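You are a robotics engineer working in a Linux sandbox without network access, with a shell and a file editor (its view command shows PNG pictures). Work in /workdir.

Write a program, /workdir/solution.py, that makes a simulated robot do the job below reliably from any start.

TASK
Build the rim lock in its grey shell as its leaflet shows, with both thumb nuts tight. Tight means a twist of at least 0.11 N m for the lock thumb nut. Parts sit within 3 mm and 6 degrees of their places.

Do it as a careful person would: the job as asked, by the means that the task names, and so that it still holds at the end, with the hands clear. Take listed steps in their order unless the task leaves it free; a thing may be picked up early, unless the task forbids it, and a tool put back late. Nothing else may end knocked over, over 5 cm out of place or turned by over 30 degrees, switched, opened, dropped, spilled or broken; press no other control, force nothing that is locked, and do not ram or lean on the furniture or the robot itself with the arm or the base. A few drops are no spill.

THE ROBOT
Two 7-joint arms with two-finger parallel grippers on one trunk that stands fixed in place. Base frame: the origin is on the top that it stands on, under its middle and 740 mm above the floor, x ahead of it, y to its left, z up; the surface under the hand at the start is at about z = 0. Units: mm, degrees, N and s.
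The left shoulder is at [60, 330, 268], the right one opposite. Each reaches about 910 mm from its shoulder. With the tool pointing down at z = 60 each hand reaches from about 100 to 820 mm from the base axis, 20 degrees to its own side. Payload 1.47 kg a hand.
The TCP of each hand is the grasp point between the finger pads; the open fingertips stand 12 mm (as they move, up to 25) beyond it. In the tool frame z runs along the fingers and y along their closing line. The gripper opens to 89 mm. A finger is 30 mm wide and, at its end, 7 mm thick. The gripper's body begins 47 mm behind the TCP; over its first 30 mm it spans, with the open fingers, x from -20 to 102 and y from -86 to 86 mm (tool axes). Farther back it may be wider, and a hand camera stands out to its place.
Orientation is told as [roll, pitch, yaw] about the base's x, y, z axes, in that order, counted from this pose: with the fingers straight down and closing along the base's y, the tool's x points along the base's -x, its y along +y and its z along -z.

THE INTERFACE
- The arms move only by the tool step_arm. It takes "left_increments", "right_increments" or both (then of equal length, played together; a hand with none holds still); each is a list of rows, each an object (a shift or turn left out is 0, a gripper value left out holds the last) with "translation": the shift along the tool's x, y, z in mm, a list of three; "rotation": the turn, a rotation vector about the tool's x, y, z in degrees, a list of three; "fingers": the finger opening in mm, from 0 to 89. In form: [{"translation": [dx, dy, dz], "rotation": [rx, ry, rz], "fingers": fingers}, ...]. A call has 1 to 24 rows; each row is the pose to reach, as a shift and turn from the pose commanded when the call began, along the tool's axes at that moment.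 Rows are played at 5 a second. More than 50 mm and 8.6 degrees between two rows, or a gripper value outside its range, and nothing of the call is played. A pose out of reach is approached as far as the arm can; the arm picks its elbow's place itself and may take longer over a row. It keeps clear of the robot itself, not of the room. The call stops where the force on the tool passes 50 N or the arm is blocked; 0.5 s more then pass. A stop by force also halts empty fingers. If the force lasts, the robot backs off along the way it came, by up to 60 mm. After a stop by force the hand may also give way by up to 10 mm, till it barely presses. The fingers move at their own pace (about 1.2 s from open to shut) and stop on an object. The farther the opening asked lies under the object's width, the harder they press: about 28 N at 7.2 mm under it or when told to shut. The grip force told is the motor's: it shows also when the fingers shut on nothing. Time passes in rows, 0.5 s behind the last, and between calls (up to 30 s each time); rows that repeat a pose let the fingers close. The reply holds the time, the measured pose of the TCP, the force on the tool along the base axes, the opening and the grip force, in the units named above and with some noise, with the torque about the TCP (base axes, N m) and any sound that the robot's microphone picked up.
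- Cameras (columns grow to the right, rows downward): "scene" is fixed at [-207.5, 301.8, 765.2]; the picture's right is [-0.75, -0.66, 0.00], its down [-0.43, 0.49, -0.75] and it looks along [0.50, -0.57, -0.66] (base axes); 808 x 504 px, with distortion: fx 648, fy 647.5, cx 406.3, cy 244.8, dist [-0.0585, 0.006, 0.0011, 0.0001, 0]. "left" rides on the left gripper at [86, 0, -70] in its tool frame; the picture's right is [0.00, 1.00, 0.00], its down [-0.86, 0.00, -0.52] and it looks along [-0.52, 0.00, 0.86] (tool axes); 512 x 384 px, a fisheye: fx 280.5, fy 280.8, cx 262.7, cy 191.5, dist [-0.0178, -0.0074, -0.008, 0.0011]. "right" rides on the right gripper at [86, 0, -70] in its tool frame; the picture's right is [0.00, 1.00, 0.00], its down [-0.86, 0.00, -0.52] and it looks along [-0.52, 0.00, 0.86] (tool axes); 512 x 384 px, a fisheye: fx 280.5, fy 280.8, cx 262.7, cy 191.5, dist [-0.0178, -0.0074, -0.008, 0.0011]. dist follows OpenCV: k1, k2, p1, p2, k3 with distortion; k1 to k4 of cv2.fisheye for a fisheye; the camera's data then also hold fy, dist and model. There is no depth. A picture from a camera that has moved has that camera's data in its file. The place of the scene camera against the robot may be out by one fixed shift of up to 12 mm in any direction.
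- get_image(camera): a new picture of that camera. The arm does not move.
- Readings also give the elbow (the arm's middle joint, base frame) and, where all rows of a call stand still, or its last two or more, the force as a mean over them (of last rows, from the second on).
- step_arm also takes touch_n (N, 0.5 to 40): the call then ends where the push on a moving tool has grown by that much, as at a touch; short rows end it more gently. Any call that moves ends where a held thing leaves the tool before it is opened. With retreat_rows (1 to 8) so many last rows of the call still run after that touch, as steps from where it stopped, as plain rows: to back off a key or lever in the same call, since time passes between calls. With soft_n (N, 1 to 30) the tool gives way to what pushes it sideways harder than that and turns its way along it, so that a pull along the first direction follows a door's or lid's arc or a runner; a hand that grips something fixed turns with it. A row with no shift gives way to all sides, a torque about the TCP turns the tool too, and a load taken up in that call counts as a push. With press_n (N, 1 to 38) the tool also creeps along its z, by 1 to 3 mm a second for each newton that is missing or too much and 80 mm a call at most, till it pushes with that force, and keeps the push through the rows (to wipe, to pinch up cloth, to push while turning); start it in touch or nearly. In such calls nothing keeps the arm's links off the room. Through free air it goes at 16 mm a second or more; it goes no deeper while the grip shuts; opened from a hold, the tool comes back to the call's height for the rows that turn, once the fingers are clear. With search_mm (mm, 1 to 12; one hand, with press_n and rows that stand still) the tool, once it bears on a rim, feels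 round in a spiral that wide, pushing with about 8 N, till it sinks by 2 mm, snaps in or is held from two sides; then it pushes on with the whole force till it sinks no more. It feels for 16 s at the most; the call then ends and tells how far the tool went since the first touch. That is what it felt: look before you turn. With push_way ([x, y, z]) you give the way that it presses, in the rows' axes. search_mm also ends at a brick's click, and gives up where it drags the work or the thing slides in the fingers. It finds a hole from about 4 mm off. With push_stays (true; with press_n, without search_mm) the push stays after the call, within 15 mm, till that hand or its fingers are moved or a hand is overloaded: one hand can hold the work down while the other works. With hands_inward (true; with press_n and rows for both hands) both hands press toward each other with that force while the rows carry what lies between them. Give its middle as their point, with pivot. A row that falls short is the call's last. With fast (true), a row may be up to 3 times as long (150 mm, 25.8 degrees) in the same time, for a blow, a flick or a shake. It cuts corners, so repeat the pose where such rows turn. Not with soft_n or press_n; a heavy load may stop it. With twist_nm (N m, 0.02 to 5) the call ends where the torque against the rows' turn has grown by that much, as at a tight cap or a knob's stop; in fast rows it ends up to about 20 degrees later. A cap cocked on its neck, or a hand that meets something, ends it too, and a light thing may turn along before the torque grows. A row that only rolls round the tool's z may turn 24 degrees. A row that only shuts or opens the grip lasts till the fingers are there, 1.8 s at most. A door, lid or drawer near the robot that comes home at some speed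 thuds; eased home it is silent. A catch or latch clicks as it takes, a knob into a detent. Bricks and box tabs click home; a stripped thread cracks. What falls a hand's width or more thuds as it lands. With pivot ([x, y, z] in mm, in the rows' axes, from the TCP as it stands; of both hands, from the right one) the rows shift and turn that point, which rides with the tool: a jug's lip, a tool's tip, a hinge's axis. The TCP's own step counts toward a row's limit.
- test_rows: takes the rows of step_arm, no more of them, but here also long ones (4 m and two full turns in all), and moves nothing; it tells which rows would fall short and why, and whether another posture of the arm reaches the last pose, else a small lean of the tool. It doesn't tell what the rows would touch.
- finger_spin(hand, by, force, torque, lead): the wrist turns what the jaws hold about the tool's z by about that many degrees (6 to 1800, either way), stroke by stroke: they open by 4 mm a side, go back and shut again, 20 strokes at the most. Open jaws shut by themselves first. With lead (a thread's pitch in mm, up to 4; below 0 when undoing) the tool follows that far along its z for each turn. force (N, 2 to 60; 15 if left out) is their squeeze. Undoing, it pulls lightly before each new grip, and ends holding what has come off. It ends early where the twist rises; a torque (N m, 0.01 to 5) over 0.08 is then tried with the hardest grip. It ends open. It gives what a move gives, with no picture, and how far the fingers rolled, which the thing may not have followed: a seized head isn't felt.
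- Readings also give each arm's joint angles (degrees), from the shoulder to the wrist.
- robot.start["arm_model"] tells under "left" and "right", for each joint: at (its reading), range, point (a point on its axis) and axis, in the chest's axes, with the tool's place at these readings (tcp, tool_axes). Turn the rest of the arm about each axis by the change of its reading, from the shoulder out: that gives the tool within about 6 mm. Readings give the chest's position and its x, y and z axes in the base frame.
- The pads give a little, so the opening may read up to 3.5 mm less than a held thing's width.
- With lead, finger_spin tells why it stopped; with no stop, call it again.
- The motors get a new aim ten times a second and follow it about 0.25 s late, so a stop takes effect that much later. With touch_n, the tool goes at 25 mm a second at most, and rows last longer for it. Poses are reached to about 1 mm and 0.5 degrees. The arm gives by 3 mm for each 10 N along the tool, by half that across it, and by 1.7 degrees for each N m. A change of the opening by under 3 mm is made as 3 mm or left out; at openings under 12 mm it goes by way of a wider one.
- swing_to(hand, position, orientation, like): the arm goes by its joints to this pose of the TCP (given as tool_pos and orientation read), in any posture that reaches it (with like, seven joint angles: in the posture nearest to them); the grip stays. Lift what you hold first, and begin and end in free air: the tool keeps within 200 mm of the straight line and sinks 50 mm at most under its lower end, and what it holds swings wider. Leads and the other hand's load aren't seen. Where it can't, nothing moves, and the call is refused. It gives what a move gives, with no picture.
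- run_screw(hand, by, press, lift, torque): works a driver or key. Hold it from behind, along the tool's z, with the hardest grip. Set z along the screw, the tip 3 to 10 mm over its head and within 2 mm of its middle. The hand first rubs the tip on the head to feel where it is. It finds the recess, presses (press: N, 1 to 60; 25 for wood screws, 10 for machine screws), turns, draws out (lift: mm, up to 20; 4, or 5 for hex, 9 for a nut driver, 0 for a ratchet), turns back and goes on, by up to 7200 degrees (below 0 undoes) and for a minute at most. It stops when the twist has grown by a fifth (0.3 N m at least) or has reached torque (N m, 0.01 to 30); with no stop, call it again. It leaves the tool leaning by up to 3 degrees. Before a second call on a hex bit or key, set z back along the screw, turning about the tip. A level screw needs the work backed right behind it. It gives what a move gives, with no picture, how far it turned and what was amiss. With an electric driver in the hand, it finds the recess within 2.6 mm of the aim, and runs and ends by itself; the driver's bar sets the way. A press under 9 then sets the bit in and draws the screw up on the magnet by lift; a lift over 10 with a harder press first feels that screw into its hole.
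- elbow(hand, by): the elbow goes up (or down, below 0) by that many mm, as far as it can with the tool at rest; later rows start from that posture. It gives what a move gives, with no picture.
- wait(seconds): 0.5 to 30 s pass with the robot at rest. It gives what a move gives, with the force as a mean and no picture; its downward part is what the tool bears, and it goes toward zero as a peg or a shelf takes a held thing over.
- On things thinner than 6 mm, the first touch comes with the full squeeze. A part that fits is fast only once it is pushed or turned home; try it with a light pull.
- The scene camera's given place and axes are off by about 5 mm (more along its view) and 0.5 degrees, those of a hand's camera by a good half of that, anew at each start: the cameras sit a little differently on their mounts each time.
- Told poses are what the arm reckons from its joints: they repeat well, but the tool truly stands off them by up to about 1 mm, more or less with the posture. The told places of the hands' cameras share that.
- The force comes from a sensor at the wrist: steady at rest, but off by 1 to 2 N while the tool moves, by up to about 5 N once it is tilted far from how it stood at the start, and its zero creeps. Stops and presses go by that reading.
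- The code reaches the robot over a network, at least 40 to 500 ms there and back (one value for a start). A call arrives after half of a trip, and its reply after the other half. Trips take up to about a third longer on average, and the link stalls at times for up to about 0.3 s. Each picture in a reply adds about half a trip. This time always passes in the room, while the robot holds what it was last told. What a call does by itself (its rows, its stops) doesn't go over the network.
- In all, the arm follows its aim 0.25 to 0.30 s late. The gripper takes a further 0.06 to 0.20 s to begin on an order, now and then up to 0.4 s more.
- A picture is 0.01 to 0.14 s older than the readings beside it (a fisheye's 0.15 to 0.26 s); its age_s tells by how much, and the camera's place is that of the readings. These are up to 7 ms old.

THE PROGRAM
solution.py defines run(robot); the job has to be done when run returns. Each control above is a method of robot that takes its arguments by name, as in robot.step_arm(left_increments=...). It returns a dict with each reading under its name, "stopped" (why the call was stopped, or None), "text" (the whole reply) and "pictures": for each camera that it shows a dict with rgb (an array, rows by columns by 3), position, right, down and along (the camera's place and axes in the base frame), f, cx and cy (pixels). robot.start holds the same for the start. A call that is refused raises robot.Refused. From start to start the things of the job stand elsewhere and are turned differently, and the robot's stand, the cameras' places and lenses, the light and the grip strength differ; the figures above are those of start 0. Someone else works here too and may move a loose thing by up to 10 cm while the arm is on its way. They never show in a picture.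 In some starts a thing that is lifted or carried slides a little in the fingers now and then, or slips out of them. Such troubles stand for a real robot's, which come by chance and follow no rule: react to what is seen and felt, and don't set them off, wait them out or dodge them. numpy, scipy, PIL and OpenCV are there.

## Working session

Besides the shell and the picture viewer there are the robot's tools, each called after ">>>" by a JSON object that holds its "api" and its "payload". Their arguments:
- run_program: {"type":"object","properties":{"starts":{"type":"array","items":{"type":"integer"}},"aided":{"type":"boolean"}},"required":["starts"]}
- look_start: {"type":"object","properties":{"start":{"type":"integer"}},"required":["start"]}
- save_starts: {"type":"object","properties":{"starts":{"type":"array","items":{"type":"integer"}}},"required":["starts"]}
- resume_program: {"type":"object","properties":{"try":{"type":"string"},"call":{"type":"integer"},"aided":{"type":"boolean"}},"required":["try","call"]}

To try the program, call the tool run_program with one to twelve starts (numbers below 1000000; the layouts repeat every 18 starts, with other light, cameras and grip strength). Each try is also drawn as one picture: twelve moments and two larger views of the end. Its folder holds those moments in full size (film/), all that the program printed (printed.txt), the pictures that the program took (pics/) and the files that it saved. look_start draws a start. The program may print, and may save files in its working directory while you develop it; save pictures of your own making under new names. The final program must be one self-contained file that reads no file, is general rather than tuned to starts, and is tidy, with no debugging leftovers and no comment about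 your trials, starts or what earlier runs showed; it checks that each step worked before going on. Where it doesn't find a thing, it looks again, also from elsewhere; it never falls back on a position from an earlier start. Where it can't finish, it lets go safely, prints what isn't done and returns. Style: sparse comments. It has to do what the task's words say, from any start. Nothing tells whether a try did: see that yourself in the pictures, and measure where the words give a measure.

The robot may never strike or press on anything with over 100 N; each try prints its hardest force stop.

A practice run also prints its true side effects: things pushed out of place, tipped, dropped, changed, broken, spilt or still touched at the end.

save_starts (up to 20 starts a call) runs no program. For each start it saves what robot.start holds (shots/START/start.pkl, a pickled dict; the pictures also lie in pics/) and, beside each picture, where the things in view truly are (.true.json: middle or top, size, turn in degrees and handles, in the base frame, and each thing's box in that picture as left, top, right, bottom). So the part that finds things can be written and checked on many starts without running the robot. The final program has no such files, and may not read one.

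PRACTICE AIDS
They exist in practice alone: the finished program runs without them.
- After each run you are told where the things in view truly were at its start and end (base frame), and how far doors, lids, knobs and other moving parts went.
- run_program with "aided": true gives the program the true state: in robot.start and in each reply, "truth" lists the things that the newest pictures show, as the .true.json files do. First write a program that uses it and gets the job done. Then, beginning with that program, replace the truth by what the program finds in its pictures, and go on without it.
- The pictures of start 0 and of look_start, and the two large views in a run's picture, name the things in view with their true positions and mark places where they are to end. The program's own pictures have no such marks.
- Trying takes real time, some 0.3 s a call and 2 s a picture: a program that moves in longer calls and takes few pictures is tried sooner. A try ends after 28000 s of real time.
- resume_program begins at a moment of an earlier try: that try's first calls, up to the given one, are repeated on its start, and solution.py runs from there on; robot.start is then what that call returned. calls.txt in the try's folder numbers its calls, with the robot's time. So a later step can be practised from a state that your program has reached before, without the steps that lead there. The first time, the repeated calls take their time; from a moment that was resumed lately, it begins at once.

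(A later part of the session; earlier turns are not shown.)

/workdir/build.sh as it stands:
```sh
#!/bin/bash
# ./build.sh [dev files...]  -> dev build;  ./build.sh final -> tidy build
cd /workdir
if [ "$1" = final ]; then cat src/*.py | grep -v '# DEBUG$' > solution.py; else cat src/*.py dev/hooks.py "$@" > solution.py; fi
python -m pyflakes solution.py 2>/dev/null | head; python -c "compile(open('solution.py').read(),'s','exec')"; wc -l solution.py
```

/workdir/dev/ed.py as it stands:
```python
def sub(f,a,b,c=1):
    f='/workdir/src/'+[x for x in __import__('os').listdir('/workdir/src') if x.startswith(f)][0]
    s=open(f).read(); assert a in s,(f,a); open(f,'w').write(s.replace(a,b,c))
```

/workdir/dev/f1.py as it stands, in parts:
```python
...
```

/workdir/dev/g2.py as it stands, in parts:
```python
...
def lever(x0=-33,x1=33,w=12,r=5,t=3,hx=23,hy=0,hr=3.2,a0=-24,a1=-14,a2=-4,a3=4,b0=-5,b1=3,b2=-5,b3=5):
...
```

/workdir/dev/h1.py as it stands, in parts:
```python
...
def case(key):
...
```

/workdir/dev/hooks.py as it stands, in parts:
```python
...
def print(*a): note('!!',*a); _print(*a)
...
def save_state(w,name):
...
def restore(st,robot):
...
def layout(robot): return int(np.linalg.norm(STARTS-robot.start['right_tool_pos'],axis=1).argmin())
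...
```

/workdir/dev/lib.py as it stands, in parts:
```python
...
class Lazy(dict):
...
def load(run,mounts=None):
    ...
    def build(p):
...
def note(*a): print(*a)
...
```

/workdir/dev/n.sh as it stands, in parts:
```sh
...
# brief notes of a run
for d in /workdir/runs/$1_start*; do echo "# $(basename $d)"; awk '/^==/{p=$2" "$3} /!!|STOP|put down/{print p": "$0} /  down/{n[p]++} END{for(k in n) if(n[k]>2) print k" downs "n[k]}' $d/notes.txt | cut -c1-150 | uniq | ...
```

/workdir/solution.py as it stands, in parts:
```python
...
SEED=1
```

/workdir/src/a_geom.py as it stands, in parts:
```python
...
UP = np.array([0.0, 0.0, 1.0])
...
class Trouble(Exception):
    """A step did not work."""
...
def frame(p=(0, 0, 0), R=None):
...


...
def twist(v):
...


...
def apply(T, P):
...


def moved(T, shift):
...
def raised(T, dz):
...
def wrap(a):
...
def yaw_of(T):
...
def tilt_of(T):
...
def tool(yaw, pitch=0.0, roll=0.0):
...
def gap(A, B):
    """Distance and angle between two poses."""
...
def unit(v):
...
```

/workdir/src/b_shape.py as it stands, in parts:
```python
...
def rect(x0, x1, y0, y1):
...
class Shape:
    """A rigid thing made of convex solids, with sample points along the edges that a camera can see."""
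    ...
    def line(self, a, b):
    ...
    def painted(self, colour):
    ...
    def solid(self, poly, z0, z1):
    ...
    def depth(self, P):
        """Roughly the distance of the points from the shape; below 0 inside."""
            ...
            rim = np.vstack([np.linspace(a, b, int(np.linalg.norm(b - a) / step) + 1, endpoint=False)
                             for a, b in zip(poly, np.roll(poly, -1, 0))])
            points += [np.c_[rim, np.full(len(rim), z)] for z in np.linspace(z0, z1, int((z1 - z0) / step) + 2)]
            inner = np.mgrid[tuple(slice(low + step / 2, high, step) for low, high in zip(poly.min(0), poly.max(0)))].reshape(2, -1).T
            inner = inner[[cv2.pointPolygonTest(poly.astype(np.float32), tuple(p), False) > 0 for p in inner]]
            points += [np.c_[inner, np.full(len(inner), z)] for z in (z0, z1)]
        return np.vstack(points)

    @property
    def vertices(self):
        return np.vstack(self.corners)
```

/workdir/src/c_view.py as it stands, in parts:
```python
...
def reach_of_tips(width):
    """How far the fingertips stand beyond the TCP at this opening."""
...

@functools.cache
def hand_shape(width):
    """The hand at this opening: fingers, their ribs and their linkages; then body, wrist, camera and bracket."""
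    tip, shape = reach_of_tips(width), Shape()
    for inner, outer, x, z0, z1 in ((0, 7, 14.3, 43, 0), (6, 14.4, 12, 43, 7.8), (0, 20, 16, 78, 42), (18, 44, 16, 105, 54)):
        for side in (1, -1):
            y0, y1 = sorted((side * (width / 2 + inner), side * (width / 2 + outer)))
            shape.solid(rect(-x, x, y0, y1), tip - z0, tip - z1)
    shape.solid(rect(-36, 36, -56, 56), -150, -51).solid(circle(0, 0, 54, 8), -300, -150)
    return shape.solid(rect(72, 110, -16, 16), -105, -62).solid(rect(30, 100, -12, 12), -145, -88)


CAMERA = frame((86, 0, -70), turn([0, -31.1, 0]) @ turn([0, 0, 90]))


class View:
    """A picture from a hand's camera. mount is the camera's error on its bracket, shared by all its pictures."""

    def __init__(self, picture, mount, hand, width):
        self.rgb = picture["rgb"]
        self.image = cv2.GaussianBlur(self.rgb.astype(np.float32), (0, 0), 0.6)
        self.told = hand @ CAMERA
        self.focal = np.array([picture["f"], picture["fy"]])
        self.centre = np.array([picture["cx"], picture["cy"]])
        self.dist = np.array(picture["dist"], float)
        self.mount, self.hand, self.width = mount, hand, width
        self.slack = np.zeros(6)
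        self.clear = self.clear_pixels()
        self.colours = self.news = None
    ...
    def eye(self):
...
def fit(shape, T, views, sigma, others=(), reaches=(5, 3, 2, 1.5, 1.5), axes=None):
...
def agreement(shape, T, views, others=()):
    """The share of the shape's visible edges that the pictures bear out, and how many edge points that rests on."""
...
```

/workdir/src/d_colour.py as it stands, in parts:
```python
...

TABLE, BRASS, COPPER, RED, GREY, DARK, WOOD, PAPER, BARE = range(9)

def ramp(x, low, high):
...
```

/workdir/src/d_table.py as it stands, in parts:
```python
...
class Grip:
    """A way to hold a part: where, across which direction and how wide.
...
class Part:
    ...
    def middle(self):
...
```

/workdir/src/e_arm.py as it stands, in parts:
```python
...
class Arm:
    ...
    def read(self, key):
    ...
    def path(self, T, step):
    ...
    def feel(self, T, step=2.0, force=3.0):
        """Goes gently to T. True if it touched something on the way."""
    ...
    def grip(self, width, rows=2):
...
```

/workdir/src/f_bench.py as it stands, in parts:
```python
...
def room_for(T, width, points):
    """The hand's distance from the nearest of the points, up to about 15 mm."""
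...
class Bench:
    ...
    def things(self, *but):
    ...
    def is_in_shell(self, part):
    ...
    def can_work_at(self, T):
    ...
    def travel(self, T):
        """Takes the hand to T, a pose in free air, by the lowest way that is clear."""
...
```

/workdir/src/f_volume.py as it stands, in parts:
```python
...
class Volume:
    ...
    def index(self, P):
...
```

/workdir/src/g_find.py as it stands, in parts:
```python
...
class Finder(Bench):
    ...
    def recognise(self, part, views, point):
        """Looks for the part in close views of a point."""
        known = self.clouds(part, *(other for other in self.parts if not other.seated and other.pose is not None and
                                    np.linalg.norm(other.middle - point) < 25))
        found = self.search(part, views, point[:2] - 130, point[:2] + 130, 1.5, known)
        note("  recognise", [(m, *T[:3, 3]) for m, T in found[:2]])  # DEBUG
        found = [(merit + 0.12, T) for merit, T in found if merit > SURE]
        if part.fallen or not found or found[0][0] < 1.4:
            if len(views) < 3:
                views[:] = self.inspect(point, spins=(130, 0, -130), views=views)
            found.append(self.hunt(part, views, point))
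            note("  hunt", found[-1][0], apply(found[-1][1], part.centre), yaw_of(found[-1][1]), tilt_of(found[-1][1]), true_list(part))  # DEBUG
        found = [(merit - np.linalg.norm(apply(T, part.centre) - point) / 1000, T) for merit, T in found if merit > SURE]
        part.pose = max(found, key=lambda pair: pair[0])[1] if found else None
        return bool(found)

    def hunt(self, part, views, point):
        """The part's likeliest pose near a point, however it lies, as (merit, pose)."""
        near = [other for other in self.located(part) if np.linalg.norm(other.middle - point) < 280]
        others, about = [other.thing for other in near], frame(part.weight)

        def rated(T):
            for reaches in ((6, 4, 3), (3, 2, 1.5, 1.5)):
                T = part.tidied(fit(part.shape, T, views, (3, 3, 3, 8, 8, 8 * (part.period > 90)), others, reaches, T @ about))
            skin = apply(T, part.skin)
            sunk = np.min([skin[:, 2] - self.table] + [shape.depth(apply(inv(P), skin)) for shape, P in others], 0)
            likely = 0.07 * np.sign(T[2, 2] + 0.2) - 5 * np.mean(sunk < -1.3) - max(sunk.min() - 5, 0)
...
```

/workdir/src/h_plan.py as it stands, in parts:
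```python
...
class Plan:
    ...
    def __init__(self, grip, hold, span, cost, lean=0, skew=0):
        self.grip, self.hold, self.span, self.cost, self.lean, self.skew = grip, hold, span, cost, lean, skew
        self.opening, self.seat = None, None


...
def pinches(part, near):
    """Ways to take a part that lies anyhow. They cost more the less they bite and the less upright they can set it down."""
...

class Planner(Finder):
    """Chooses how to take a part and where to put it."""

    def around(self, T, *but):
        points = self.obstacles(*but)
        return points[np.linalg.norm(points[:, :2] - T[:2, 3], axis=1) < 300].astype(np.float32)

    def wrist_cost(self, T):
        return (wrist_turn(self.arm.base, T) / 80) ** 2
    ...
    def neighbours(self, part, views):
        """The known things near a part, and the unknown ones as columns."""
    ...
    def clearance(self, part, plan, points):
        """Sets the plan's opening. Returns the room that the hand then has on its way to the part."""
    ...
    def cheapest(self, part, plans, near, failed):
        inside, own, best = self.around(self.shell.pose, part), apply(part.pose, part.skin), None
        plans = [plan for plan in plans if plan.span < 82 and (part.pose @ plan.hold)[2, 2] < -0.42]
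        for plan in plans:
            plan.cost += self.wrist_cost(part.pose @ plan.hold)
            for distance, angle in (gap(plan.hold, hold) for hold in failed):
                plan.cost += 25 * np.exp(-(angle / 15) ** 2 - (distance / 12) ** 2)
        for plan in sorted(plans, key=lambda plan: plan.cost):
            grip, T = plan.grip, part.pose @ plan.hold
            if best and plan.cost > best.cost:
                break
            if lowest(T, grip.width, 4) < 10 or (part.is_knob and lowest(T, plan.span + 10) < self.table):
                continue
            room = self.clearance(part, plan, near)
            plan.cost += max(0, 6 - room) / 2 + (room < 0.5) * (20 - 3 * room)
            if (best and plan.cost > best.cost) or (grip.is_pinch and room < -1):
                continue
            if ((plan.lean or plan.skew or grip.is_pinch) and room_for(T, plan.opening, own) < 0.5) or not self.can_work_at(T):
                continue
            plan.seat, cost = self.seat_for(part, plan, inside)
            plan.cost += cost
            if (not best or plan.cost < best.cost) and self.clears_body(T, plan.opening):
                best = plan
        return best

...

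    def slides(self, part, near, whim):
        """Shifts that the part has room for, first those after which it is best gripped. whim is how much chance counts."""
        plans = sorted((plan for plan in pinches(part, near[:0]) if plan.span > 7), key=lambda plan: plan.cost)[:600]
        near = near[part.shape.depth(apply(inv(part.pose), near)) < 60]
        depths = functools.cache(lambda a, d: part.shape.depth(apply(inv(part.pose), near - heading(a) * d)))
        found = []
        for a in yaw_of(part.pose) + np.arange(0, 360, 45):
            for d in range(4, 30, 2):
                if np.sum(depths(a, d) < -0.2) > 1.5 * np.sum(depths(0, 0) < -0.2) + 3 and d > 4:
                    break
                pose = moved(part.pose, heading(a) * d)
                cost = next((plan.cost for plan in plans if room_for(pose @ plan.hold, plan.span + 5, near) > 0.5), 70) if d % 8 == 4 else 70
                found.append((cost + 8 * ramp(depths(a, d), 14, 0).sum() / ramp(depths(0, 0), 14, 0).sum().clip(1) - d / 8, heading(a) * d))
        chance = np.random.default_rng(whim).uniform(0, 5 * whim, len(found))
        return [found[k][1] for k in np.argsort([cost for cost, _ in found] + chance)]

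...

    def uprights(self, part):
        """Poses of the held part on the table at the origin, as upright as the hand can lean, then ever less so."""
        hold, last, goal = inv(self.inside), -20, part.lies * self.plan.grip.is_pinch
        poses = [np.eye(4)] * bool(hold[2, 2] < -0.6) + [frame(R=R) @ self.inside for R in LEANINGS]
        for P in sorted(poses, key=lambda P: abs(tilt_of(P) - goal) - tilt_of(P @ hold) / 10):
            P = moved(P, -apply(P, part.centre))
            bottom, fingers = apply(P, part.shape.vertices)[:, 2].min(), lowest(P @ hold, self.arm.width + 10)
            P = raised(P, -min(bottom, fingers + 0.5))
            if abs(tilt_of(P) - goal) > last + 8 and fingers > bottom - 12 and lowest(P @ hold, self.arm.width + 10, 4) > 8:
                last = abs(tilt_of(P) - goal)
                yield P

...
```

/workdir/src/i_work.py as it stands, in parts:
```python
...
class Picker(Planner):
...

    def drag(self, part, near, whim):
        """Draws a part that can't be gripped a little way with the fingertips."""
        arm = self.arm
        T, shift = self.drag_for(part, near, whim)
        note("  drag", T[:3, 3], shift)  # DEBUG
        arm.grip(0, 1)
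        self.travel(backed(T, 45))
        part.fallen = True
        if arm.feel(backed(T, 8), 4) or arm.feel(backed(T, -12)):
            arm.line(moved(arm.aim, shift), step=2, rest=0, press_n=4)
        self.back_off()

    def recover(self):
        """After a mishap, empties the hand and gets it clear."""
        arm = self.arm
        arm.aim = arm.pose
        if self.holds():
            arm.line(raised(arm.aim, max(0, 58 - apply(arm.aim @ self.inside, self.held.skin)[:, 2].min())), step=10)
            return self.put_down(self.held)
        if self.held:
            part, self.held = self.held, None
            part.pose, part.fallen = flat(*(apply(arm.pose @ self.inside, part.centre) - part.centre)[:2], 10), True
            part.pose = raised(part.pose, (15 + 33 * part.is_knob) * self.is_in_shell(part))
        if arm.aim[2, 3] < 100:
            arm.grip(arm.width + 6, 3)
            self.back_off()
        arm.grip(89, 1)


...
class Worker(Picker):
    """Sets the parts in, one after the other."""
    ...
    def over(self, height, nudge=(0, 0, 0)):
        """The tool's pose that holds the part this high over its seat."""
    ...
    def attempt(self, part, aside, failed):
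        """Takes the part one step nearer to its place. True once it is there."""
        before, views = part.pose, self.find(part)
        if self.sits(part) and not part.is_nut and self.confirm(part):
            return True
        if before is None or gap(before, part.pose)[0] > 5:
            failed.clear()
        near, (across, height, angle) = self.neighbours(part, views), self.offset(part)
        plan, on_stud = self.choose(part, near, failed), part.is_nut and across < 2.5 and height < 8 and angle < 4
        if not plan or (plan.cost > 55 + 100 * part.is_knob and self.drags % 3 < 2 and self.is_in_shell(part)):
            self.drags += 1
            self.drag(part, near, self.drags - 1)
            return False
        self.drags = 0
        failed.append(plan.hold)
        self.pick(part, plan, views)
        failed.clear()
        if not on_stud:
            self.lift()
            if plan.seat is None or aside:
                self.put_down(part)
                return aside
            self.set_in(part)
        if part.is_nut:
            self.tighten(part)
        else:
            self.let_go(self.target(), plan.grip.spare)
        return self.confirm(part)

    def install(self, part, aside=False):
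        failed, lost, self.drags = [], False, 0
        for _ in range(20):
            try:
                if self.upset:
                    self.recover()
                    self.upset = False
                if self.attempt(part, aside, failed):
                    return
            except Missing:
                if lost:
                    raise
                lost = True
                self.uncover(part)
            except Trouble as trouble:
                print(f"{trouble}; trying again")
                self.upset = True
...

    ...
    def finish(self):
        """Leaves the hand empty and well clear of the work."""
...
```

```bash
cd /workdir; cat > /tmp/e3.py <<'E'
import sys; sys.path.insert(0,'dev')
from ed import sub
sub('g_','''        part.pose = max(found, key=lambda pair: pair[0])[1] if found else None
        return bool(found)
''','''        part.pose = max(found, key=lambda pair: pair[0])[1] if found else None
        if found and part.is_lever:
            self.tell_side(part, views)
        return bool(found)

    def tell_side(self, lever, views):
        """Only its gates show which way up a lever lies."""
        others, about = self.things(lever), lever.pose @ frame(lever.centre)
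        poses = [about @ twist([0, 0, 0, a, 0, 0]) @ frame(-lever.centre) for a in (0, 180)]
        marks = [agreement(lever.shape, fit(lever.shape, T, views, (2, 2, 1, 0.5, 0.5, 3), others, (3, 2, 1.5, 1.5)), views, others)[0] for T in poses]
        lever.pose = poses[np.argmax(marks + 0.004 * np.sign([T[2, 2] for T in poses]))]
        note("  side", tilt_of(lever.pose), 100 * abs(marks[0] - marks[1]))  # DEBUG
''')
sub('d_t','''    @property
    def is_nut(self):''','''    @property
    def is_lever(self):
        return self.name.endswith("lever")

    @property
    def is_nut(self):''')
s=open('src/h_plan.py').read()
a,b=s.index('    def slides('),s.index('    def uprights(')
s=s[:a]+'''    def slides(self, part, near):
        """For each direction, the shift that the part has room for and is best gripped after, as (cost, shift)."""
        plans = sorted((plan for plan in pinches(part, near[:0]) if plan.span > 7), key=lambda plan: plan.cost)[:500]
        near = near[part.shape.depth(apply(inv(part.pose), near)) < 60]
        high = near[near[:, 2] > apply(part.pose, part.weight)[2]]
        for way in map(heading, yaw_of(part.pose) + np.arange(0, 360, 45)):
            depths, found = [part.shape.depth(apply(inv(part.pose), high - way * d)) for d in range(25)], []
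            for d in (4, 10, 16, 24):
                if found and max(np.sum(depth < -0.2) for depth in depths[:d + 1]) > 1.5 * np.sum(depths[0] < -0.2) + 3:
                    break
                pose = moved(part.pose, way * d)
                cost = next((plan.cost for plan in plans if room_for(pose @ plan.hold, plan.span + 5, near) > 0.5), 60)
                found.append((cost + 8 * ramp(depths[d], 14, 0).sum() / ramp(depths[0], 14, 0).sum().clip(1) - min(d, 12) / 2, way * d))
            yield min(found, key=lambda pair: pair[0])

    def push_for(self, part, near, failed):
        """A pose and opening from which a fingertip shifts the part, the shift, and whether it gets behind the part for that."""
        skin, low, options = apply(part.pose, part.shape.skin(1.0)), part.middle[:2] - 120, []
        reliefs, slides = [relief(points, low, 241) for points in (skin, near)], list(self.slides(part, near))
        places = np.dstack([*np.indices((161, 161)) + (low + 40)[:, None, None], np.zeros((161, 161))])
        for yaw, pitch, roll, opening in itertools.product((0, 90, 180, 270), (0, 22, -22, 42, -38), (0, 20, -20), (0, 50)):
            R = tool(yaw_of(part.pose) + yaw, pitch, roll)
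            hand = fingertips(opening) @ R.T
            tip = hand[hand[:, 2] < hand[:, 2].min() + 0.3]
            tip = tip[(tip @ R[:, 1] > 0) == (tip[0] @ R[:, 1] > 0)].mean(0)
            on_part, on_others = (resting(heights, hand - tip) for heights in reliefs)
            for cost, shift in slides:
                floor = np.max([shifted(on_others, shift * share) for share in np.linspace(0, 1, 7)], 0).clip(part.bottom) + 0.8
                z = np.maximum(cv2.dilate(on_part, np.ones((3, 3))), floor)
                bite, miss = (shifted(on_part, unit(shift) * 5) - z).clip(0, 4), places - part.middle * (1, 1, 0)
                gain = np.where(bite > 1, 10 + 5 * bite, 2 * (on_part - floor).clip(-99, 4)) - np.abs(np.cross(miss, unit(shift))[..., 2]) / 3
                best = np.unravel_index((gain - np.linalg.norm(miss, axis=2) / 20).argmax(), gain.shape)
                T = frame(places[best] + UP * z[best] - tip, R)
                cost += np.hypot(pitch, roll) / 15 + self.wrist_cost(T) - gain[best] + 99 * (gain[best] < -5)
                cost += sum(12 * (unit(shift) @ way > 0.9) * (1 + (gap(T, other)[1] < 30)) for other, way in failed)
                options.append((cost, T, opening, shift, bite[best] > 1))
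        for cost, T, opening, shift, behind in sorted(options, key=lambda option: option[0])[:200]:
            if self.can_work_at(T) and all(room_for(moved(T, step), opening, near) > -0.3 for step in (0, shift, 20 * UP)):
                note("  push", cost, apply(inv(self.shell.pose), apply(T, UP * reach_of_tips(opening))), T[:3, 2] @ self.shell.pose[:3, :3], opening, shift @ self.shell.pose[:3, :3], behind)  # DEBUG
                failed.append((T, unit(shift)))
                return T, opening, shift, behind
        raise Trouble(f"the {part.name} is out of reach")

'''+s[b:]
s=s.replace('''class Planner(Finder):''','''@functools.cache
def fingertips(opening):
    skin = Shape.skin(hand_shape(opening, 4), 0.7)
    return skin[skin[:, 2] > -15]


def relief(points, low, size):
    """The height of the topmost point over each millimetre of a square."""
    heights, cells = np.full((size, size), -99, np.float32), (points[:, :2] - low).round().astype(int)
    inside = np.all((cells >= 0) & (cells < size), 1)
    np.maximum.at(heights, tuple(cells[inside].T), points[inside, 2])
    return heights


def resting(heights, points):
    """For each place on a relief but its border, how far down the points can come."""
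    under, size = -relief(points * (1, 1, -1), -40, 81), len(heights) - 80
    found = np.full((size, size), -99, np.float32)
    for i, j in np.argwhere(under < 20):
        np.maximum(found, heights[i:i + size, j:j + size] - under[i, j], out=found)
    return found


def shifted(heights, shift):
    return np.roll(heights, -shift[:2].round().astype(int), (0, 1))


class Planner(Finder):''')
s=s.replace('''    skin = Shape.skin(hand_shape(opening, 4), 0.7)
    return skin[skin[:, 2] > -15]
''','''    return hand_shape(opening).skin(0.7, PADS)
''')
open('src/h_plan.py','w').write(s)
sub('c_','''            shape.solid(rect(-x, x, y0, y1), tip - z0, tip - z1)
''','''            shape.painted(PADS if z0 < 50 else None).solid(rect(-x, x, y0, y1), tip - z0, tip - z1)
''')
sub('d_c',"PAPER, BARE = range(9)","PAPER, BARE, PADS = range(10)")
s=open('src/i_work.py').read()
a,b=s.index('    def drag('),s.index('    def recover(')
s=s[:a]+'''    def push(self, part, near, failed):
        """Shifts a part that can't be gripped a little way with a fingertip: from behind, or else by rubbing on its top."""
        arm = self.arm
        T, opening, shift, behind = self.push_for(part, near, failed)
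        arm.grip(opening, 1)
        self.travel(raised(T, 45))
        part.fallen = True
        if arm.feel(raised(T, 8), 4) or arm.feel(raised(T, -10 * (not behind))):
            note("    rub", arm.pose[2, 3] - T[2, 3])  # DEBUG
            arm.line(moved(arm.aim, shift), step=2, rest=0, press_n=4, push_way=(-arm.aim[2, :3]).tolist())
        elif behind:
            arm.line(moved(arm.aim, shift + 2 * unit(shift)), step=2, touch_n=15)
        note("    pushed", (arm.pose - T)[:3, 3] @ self.shell.pose[:3, :3], arm.force)  # DEBUG
        arm.aim = arm.pose
        arm.line(moved(arm.aim, 3 * UP - unit(shift)), rest=0)
        arm.line(raised(arm.aim, 45), rest=0, step=12)
        arm.grip(89, 1)

'''+s[b:]
open('src/i_work.py','w').write(s)
sub('i_','''        if not plan or (plan.cost > 55 + 100 * part.is_knob and self.drags % 3 < 2 and self.is_in_shell(part)):
            self.drags += 1
            self.drag(part, near, self.drags - 1)
            return False
        self.drags = 0
''','''        self.tries += 1
        if not plan or ((plan.room < 0.5 or plan.cost > 45 + 100 * part.is_knob) and self.tries % 3 and self.is_in_shell(part)):
            self.push(part, near, self.pushes)
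            return False
''')
sub('i_','''            failed.clear()
        near,''','''            failed.clear()
            self.pushes = []
        near,''')
sub('i_',"failed, lost, self.drags = [], False, 0","failed, lost, self.pushes, self.tries = [], False, [], 0")
sub('h_',"        self.opening, self.seat = None, None\n","        self.opening = self.room = self.seat = None\n")
sub('h_',"            room = self.clearance(part, plan, near)\n","            room = plan.room = self.clearance(part, plan, near)\n")
E
python /tmp/e3.py; cat > /tmp/t.py <<'E'
import sys; sys.path.insert(0,'/workdir/dev')
from h1 import *
import lib; lib.true_list=lambda p:''
for key in '2','5':
    w,part,views,tr=case(key); pt=np.array(tr['centre'])+(20,-15,0); w.clears_body=lambda *a:True
    m,part.pose=w.hunt(part,views,pt); w.tell_side(part,views); near=w.neighbours(part,views); t=time.time()
    print(apply(inv(w.shell.pose),part.middle),tilt_of(part.pose),wrap(yaw_of(part.pose)-yaw_of(w.shell.pose)))
    S=list(w.slides(part,near)); print([ (round(c),*(w.shell.pose[:3,:3].T@s)[:2].round().tolist()) for c,s in S],time.time()-t)
    f=[]
    for _ in range(3-int(key)//3*2): w.push_for(part,near,f); print(time.time()-t)
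E
python -u /tmp/t.py
```

```text
  side 31.961659271280933 3.0817728968429825
[ -8.32 -41.99   7.73] 31.961659271280933 -0.042193178849458945
[(60, 24.0, -0.0), (65, 3.0, 3.0), (66, 0.0, 4.0), (66, -3.0, 3.0), (67, -4.0, 0.0), (65, -7.0, -7.0), (66, -0.0, -4.0), (63, 7.0, -7.0)] 20.51977562904358
  push 36.29160003286546 [ -8.19 -53.46  16.23] [ 0.37 -0.   -0.93] 50 [ 7.07 -7.08  0.  ] True
44.29698896408081
  push 36.54125918868873 [ -4.75 -14.85   6.8 ] [ 0.  0. -1.] 0 [-0. -4.  0.] True
67.97310423851013
  push 37.23194992563964 [ 32.25 -14.95  11.  ] [ 0.  0. -1.] 0 [-7.08 -7.07  0.  ] True
90.72653865814209
  side 21.28397798055533 6.8312130073696515
[-17.37 -40.75  17.25] 21.28397798055533 18.281703440955255
[(17, 15.0, 5.0), (13, 11.0, 21.0), (13, -8.0, 23.0), (15, -21.0, 11.0), (66, -4.0, -1.0), (67, -2.0, -4.0), (68, 1.0, -4.0), (26, 4.0, -2.0)] 10.996176958084106
  push -17.25527361148043 [-34.4  -69.45  20.8 ] [ 0.  0. -1.] 0 [10.79 21.44  0.  ] True
24.847965478897095
```

```bash
cd /workdir && cat > /tmp/e3.py <<'E'
import sys; sys.path.insert(0,'dev')
from ed import sub
s=open('src/h_plan.py').read()
a,b=s.index('    def slides('),s.index('    def push_for(')
s=s[:a]+'''    def slides(self, part, near):
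        """For each direction, the shift that the part has room for and is best gripped after, as (cost, shift)."""
        near = near[part.shape.depth(apply(inv(part.pose), near)) < 60]
        tops = near[near[:, 2] > apply(part.pose, part.weight)[2]]
        walls = near[spatial.cKDTree(tops[:, :2]).query(near[:, :2])[0] < 0.1]
        for way in map(heading, yaw_of(part.pose) + np.arange(0, 360, 45)):
            depths, found = [part.shape.depth(apply(inv(part.pose), walls - way * d)) for d in range(25)], [(85, way * 6)]
            for d in (4, 8, 12, 18, 24):
                if max(np.sum(depth < -0.2) for depth in depths[:d + 1]) > 1.5 * np.sum(depths[0] < -0.2) + 3:
                    break
                costs = [plan.cost for plan in pinches(part, near - way * d) if plan.span > 7]
                found.append((min(costs + [55]) + 8 * ramp(depths[d], 14, 0).sum() / ramp(depths[0], 14, 0).sum().clip(1) - min(d, 12) / 2, way * d))
                if d > 8 and found[-1][0] < 25:
                    break
            yield min(found, key=lambda pair: pair[0])

'''+s[b:]
open('src/h_plan.py','w').write(s)
sub('h_',"np.where(bite > 1, 10 + 5 * bite,","np.where(bite > 1, 8 + 3 * bite,")
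E
python /tmp/e3.py; python -u /tmp/t.py
```

```text
  side 31.961659271280933 3.0817728968429825
[ -8.32 -41.99   7.73] 31.961659271280933 -0.042193178849458945
[(18, 12.0, -0.0), (85, 4.0, 4.0), (85, 0.0, 6.0), (85, -4.0, 4.0), (61, -4.0, 0.0), (85, -4.0, -4.0), (85, -0.0, -6.0), (85, 4.0, -4.0)] 5.326513051986694
  push 8.44689016937182 [-55.86 -75.38  16.49] [-0.67  0.   -0.74] 50 [12.   -0.01  0.  ] True
13.644099712371826
  push 20.72843708058619 [-31.13 -38.55  22.82] [ 0.62 -0.   -0.79] 0 [12.   -0.01  0.  ] True
22.36414623260498
  push 34.15286600289407 [-29.26 -38.67  19.52] [ 0.37 -0.   -0.93] 0 [12.   -0.01  0.  ] True
30.97917914390564
  side 21.28397798055533 6.8312130073696515
[-17.37 -40.75  17.25] 21.28397798055533 18.281703440955255
[(85, 6.0, 2.0), (85, 3.0, 5.0), (15, -4.0, 11.0), (19, -11.0, 5.0), (32, -4.0, -1.0), (85, -3.0, -5.0), (85, 2.0, -6.0), (85, 5.0, -3.0)] 10.579672574996948
  push -4.85097935223288 [-10.42 -61.41  20.8 ] [ 0.  0. -1.] 0 [-3.76 11.39  0.  ] True
23.69477105140686
```

```bash
cd /workdir && cat > dev/y4.py <<'E'
def run(robot):
    n=layout(robot); rng=np.random.default_rng(n+100*SEED); w=Worker(robot)
    todo={p.name for k,p in enumerate(w.parts) if WANT(k,n)}
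    set_in,install=w.set_in,w.install
    def drop(part):
        if part.name not in todo: return set_in(part)
        todo.remove(part.name); w.drift=np.eye(4)
        w.travel(w.over(max(part.clears+19,45-part.seat[2,3])+rng.uniform(-15,10),(*(rng.normal(0,SPREAD,2)+BIAS),rng.normal(0,SPREAD*.8))))
        w.arm.grip(w.arm.width+12,3); w.plan.grip=Grip(0,0,0,200,None,None); note('DROP',part.name)
        w.recover(); save_state(w,part.name)
        raise Trouble('drop')
    def inst(part,aside=False):
        install(part,aside)
        if not todo and STOP: raise Trouble('done')
    w.set_in=drop; w.install=inst
    try: w.build()
    except Trouble as e: print(repr(e))
    w.finish()
print=lambda *a: note('!!',*a)
E
cat > dev/y6.py <<'E'
def run(robot):
    import glob
    sts=[pickle.load(open(f,'rb')) for f in sorted(glob.glob(f'/workdir/runs/{FROM}*/state_*.pkl'))]
    st=min(sts,key=lambda s:abs(s['t']-robot.start['time_s'])+np.linalg.norm(s['pose'][:3,3]-robot.start['right_tool_pos'])); del sts
    w=restore(st,robot); w.link.readings=robot.start; w.arm.aim=w.arm.pose; part=w.named[st['name']]; TAG[0]=part.name; note('==',part.name,'resumed')
    save_state(w,part.name)
    try: w.install(part)
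    except Trouble as e: print(repr(e))
print=lambda *a: note('!!',*a)
E
cat > dev/d.sh <<'E'
#!/bin/bash
# recovery notes of a run: dev/d.sh RUN [lines]
for d in /workdir/runs/$1*; do echo "# $(basename $d)"; awk '/resumed/{k=1} /DROP/{k=1; print} k&&/hunt|plan|push|rub|!!|put down|STOP|side/{print} /  check/{if(k)print; k=0}' $d/notes.txt | grep -v "!! drop;" | sed 's/\.[0-9][0-9]\([ )]\)/\1/g; s/; trying again//; s/^ *//; s/the fingers met something above/MET/; s/opening/op/; s/ seat False//' | awk '/^(hunt|DROP)/{printf "\n"} {printf "%s | ",substr($0,1,95)}' | head -${2:-30}; echo; grep -A12 Traceback $d/printed.txt | tail -4; done
E
chmod +x dev/d.sh; sed -i 's/note("  hunt", found\[-1\]\[0\]/note("  hunt", int(100 * found[-1][0])/' src/g_find.py
echo "SEED=2; WANT=lambda k,n: k in (1,2,3); SPREAD=3; BIAS=(0,-8); STOP=True" > /tmp/cfg.py; ./build.sh dev/y4.py /tmp/cfg.py
```

```text
2168 solution.py
```

>>> {"api": "run_program", "payload": {"starts": [0,4,7,12,14], "aided": true}}

```text
start 0: the program ran to its end; ended at 1128 s after 676 calls; force stops 0; side effects: none; picture: runs/025_start0/film.png
truly, at the start (base frame, mm): dead bolt middle [433.0, -25.0, 9.0], turned 108.0 degrees; brass lock lever middle [311.0, -31.0, 18.0], turned -94.0 degrees; black lock lever middle [267.0, -28.0, 18.0], turned -93.0 degrees; copper lock lever middle [215.0, -30.0, 18.0], turned -90.0 degrees; latch bolt middle [383.0, 102.0, 9.0], turned -177.0 degrees; lock follower middle [146.0, -34.0, 10.0], turned 1.0 degrees; latch spring middle [240.0, -199.0, 5.0], turned -176.0 degrees; lock cover middle [264.0, -562.0, 15.0], turned 2.0 degrees; door knob middle [178.0, -286.0, 38.0], turned -8.0 degrees; lock thumb nut middle [235.0, -358.0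, 7.0], turned -152.0 degrees; lock thumb nut middle [242.0, -303.0, 7.0], turned -34.0 degrees; rim lock leaflet middle [616.0, -192.0, 133.0], turned -90.0 degrees; brass cover plate middle [390.0, 315.0, 20.0], turned -90.0 degrees
truly, at the end (base frame, mm): dead bolt middle [322.0, -219.0, 31.0], turned -90.0 degrees; brass lock lever middle [308.0, -245.0, 30.0], turned -90.0 degrees; black lock lever middle [267.0, -28.0, 18.0], turned -93.0 degrees; copper lock lever middle [215.0, -30.0, 18.0], turned -90.0 degrees; latch bolt middle [383.0, 102.0, 9.0], turned -177.0 degrees; lock follower middle [146.0, -34.0, 10.0], turned 1.0 degrees; latch spring middle [240.0, -199.0, 5.0], turned -176.0 degrees; lock cover middle [264.0, -562.0, 15.0], turned 2.0 degrees; door knob middle [178.0, -286.0, 38.0], turned -8.0 degrees; lock thumb nut middle [235.0, -358.0, 7.0], turned -152.0 degrees; lock thumb nut middle [242.0, -303.0, 7.0], turned -34.0 degrees; rim lock leaflet middle [616.0, -192.0, 133.0], turned -90.0 degrees; black dimmer knob middle [225.0, 390.0, 17.0], turned -90.0 degrees

start 4: the program ran to its end; ended at 1593 s after 931 calls; force stops 0; side effects: none; picture: runs/025_start4/film.png
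truly, at the start (base frame, mm): dead bolt middle [381.0, 56.0, 9.0], turned -177.0 degrees; brass lock lever middle [315.0, -27.0, 18.0], turned -93.0 degrees; black lock lever middle [265.0, -32.0, 18.0], turned -84.0 degrees; copper lock lever middle [216.0, -27.0, 18.0], turned -83.0 degrees; latch bolt middle [425.0, -47.0, 9.0], turned 58.0 degrees; lock follower middle [439.0, -398.0, 10.0], turned 119.0 degrees; latch spring middle [298.0, -414.0, 5.0], turned 165.0 degrees; lock cover middle [389.0, -539.0, 17.0], turned 12.0 degrees; door knob middle [163.0, -206.0, 38.0], turned -74.0 degrees; lock thumb nut middle [244.0, -162.0, 7.0], turned -25.0 degrees; lock thumb nut middle [211.0, -288.0, 7.0], turned 52.0 degrees; rim lock leaflet middle [613.0, -294.0, 133.0], turned -90.0 degrees; brass cover plate middle [390.0, 315.0, 20.0], turned -90.0 degrees
truly, at the end (base frame, mm): dead bolt middle [322.0, -220.0, 31.0], turned -90.0 degrees; brass lock lever middle [321.0, -244.0, 27.0], turned -89.0 degrees; black lock lever middle [323.0, -243.0, 30.0], turned -90.0 degrees; copper lock lever middle [322.0, -244.0, 33.0], turned -89.0 degrees; latch bolt middle [425.0, -47.0, 9.0], turned 58.0 degrees; lock follower middle [439.0, -398.0, 10.0], turned 119.0 degrees; latch spring middle [298.0, -414.0, 5.0], turned 165.0 degrees; lock cover middle [389.0, -539.0, 17.0], turned 12.0 degrees; door knob middle [163.0, -206.0, 38.0], turned -74.0 degrees; lock thumb nut middle [244.0, -162.0, 7.0], turned -25.0 degrees; lock thumb nut middle [211.0, -288.0, 7.0], turned 52.0 degrees; rim lock leaflet middle [613.0, -294.0, 133.0], turned -90.0 degrees; black dimmer knob middle [225.0, 390.0, 17.0], turned -90.0 degrees

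start 7: the program ran to its end; ended at 757 s after 472 calls; force stops 0; side effects: none; picture: runs/025_start7/film.png
truly, at the start (base frame, mm): dead bolt middle [340.0, -95.0, 9.0], turned 116.0 degrees; brass lock lever middle [272.0, -128.0, 18.0], turned -83.0 degrees; black lock lever middle [225.0, -128.0, 18.0], turned -92.0 degrees; copper lock lever middle [177.0, -128.0, 18.0], turned -84.0 degrees; latch bolt middle [413.0, -243.0, 9.0], turned 102.0 degrees; lock follower middle [145.0, -413.0, 10.0], turned 16.0 degrees; latch spring middle [56.0, -93.0, 5.0], turned -28.0 degrees; lock cover middle [369.0, -673.0, 15.0], turned -76.0 degrees; door knob middle [397.0, -448.0, 38.0], turned 153.0 degrees; lock thumb nut middle [192.0, -239.0, 7.0], turned -70.0 degrees; lock thumb nut middle [436.0, -374.0, 7.0], turned 14.0 degrees; rim lock leaflet middle [565.0, -342.0, 133.0], turned -89.0 degrees; brass cover plate middle [340.0, 215.0, 20.0], turned -90.0 degrees
truly, at the end (base frame, mm): dead bolt middle [272.0, -320.0, 31.0], turned -90.0 degrees; brass lock lever middle [272.0, -343.0, 27.0], turned -90.0 degrees; black lock lever middle [272.0, -342.0, 30.0], turned -90.0 degrees; copper lock lever middle [271.0, -343.0, 33.0], turned -89.0 degrees; latch bolt middle [413.0, -243.0, 9.0], turned 102.0 degrees; lock follower middle [145.0, -413.0, 10.0], turned 16.0 degrees; latch spring middle [56.0, -93.0, 5.0], turned -28.0 degrees; lock cover middle [369.0, -673.0, 15.0], turned -76.0 degrees; door knob middle [397.0, -448.0, 38.0], turned 153.0 degrees; lock thumb nut middle [192.0, -239.0, 7.0], turned -70.0 degrees; lock thumb nut middle [436.0, -374.0, 7.0], turned 14.0 degrees; rim lock leaflet middle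 [565.0, -342.0, 133.0], turned -89.0 degrees

start 12: the program ran to its end; ended at 1025 s after 622 calls; force stops 0; side effects: none; picture: runs/025_start12/film.png
truly, at the start (base frame, mm): dead bolt middle [267.0, 97.0, 9.0], turned -151.0 degrees; brass lock lever middle [325.0, -30.0, 18.0], turned -90.0 degrees; black lock lever middle [271.0, -23.0, 18.0], turned -84.0 degrees; copper lock lever middle [215.0, -30.0, 18.0], turned -90.0 degrees; latch bolt middle [394.0, -23.0, 9.0], turned 75.0 degrees; lock follower middle [150.0, -94.0, 10.0], turned -138.0 degrees; lock cover middle [394.0, -571.0, 16.0], turned 128.0 degrees; door knob middle [187.0, -641.0, 38.0], turned -62.0 degrees; lock thumb nut middle [122.0, -233.0, 7.0], turned 97.0 degrees; lock thumb nut middle [199.0, -282.0, 7.0], turned -25.0 degrees; rim lock leaflet middle [619.0, -250.0, 133.0], turned -90.0 degrees; brass cover plate middle [390.0, 315.0, 20.0], turned -90.0 degrees
truly, at the end (base frame, mm): dead bolt middle [322.0, -219.0, 31.0], turned -90.0 degrees; brass lock lever middle [322.0, -243.0, 27.0], turned -89.0 degrees; black lock lever middle [323.0, -243.0, 30.0], turned -91.0 degrees; copper lock lever middle [322.0, -243.0, 33.0], turned -89.0 degrees; latch bolt middle [394.0, -23.0, 9.0], turned 75.0 degrees; lock follower middle [150.0, -94.0, 10.0], turned -138.0 degrees; lock cover middle [394.0, -571.0, 16.0], turned 128.0 degrees; door knob middle [187.0, -641.0, 38.0], turned -62.0 degrees; lock thumb nut middle [122.0, -233.0, 7.0], turned 97.0 degrees; lock thumb nut middle [199.0, -282.0, 7.0], turned -25.0 degrees; rim lock leaflet middle [619.0, -250.0, 133.0], turned -90.0 degrees

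start 14: the program ran to its end; ended at 1522 s after 935 calls; force stops 0; side effects: none; picture: runs/025_start14/film.png
truly, at the start (base frame, mm): dead bolt middle [392.0, -113.0, 9.0], turned -76.0 degrees; brass lock lever middle [334.0, -120.0, 18.0], turned -90.0 degrees; black lock lever middle [278.0, -135.0, 18.0], turned -97.0 degrees; copper lock lever middle [223.0, -129.0, 18.0], turned -75.0 degrees; latch bolt middle [639.0, -129.0, 9.0], turned 75.0 degrees; lock follower middle [463.0, -175.0, 10.0], turned -142.0 degrees; latch spring middle [231.0, -321.0, 5.0], turned 89.0 degrees; lock cover middle [128.0, -548.0, 8.0], turned -85.0 degrees; door knob middle [189.0, -411.0, 38.0], turned -44.0 degrees; lock thumb nut middle [322.0, -486.0, 7.0], turned 4.0 degrees; lock thumb nut middle [217.0, -313.0, 9.0], turned 70.0 degrees; brass cover plate middle [390.0, 215.0, 20.0], turned -90.0 degrees; yellow dimmer knob middle [225.0, 186.0, 17.0], turned -90.0 degrees
truly, at the end (base frame, mm): dead bolt middle [322.0, -320.0, 31.0], turned -90.0 degrees; brass lock lever middle [322.0, -344.0, 27.0], turned -90.0 degrees; black lock lever middle [308.0, -344.0, 30.0], turned -90.0 degrees; copper lock lever middle [223.0, -129.0, 18.0], turned -75.0 degrees; latch bolt middle [639.0, -129.0, 9.0], turned 75.0 degrees; lock follower middle [463.0, -175.0, 10.0], turned -142.0 degrees; latch spring middle [231.0, -321.0, 5.0], turned 89.0 degrees; lock cover middle [128.0, -548.0, 8.0], turned -85.0 degrees; door knob middle [189.0, -411.0, 38.0], turned -44.0 degrees; lock thumb nut middle [322.0, -486.0, 7.0], turned 4.0 degrees; lock thumb nut middle [217.0, -313.0, 9.0], turned 70.0 degrees; rim lock leaflet middle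 [576.0, -431.0, 133.0], turned -92.0 degrees
```

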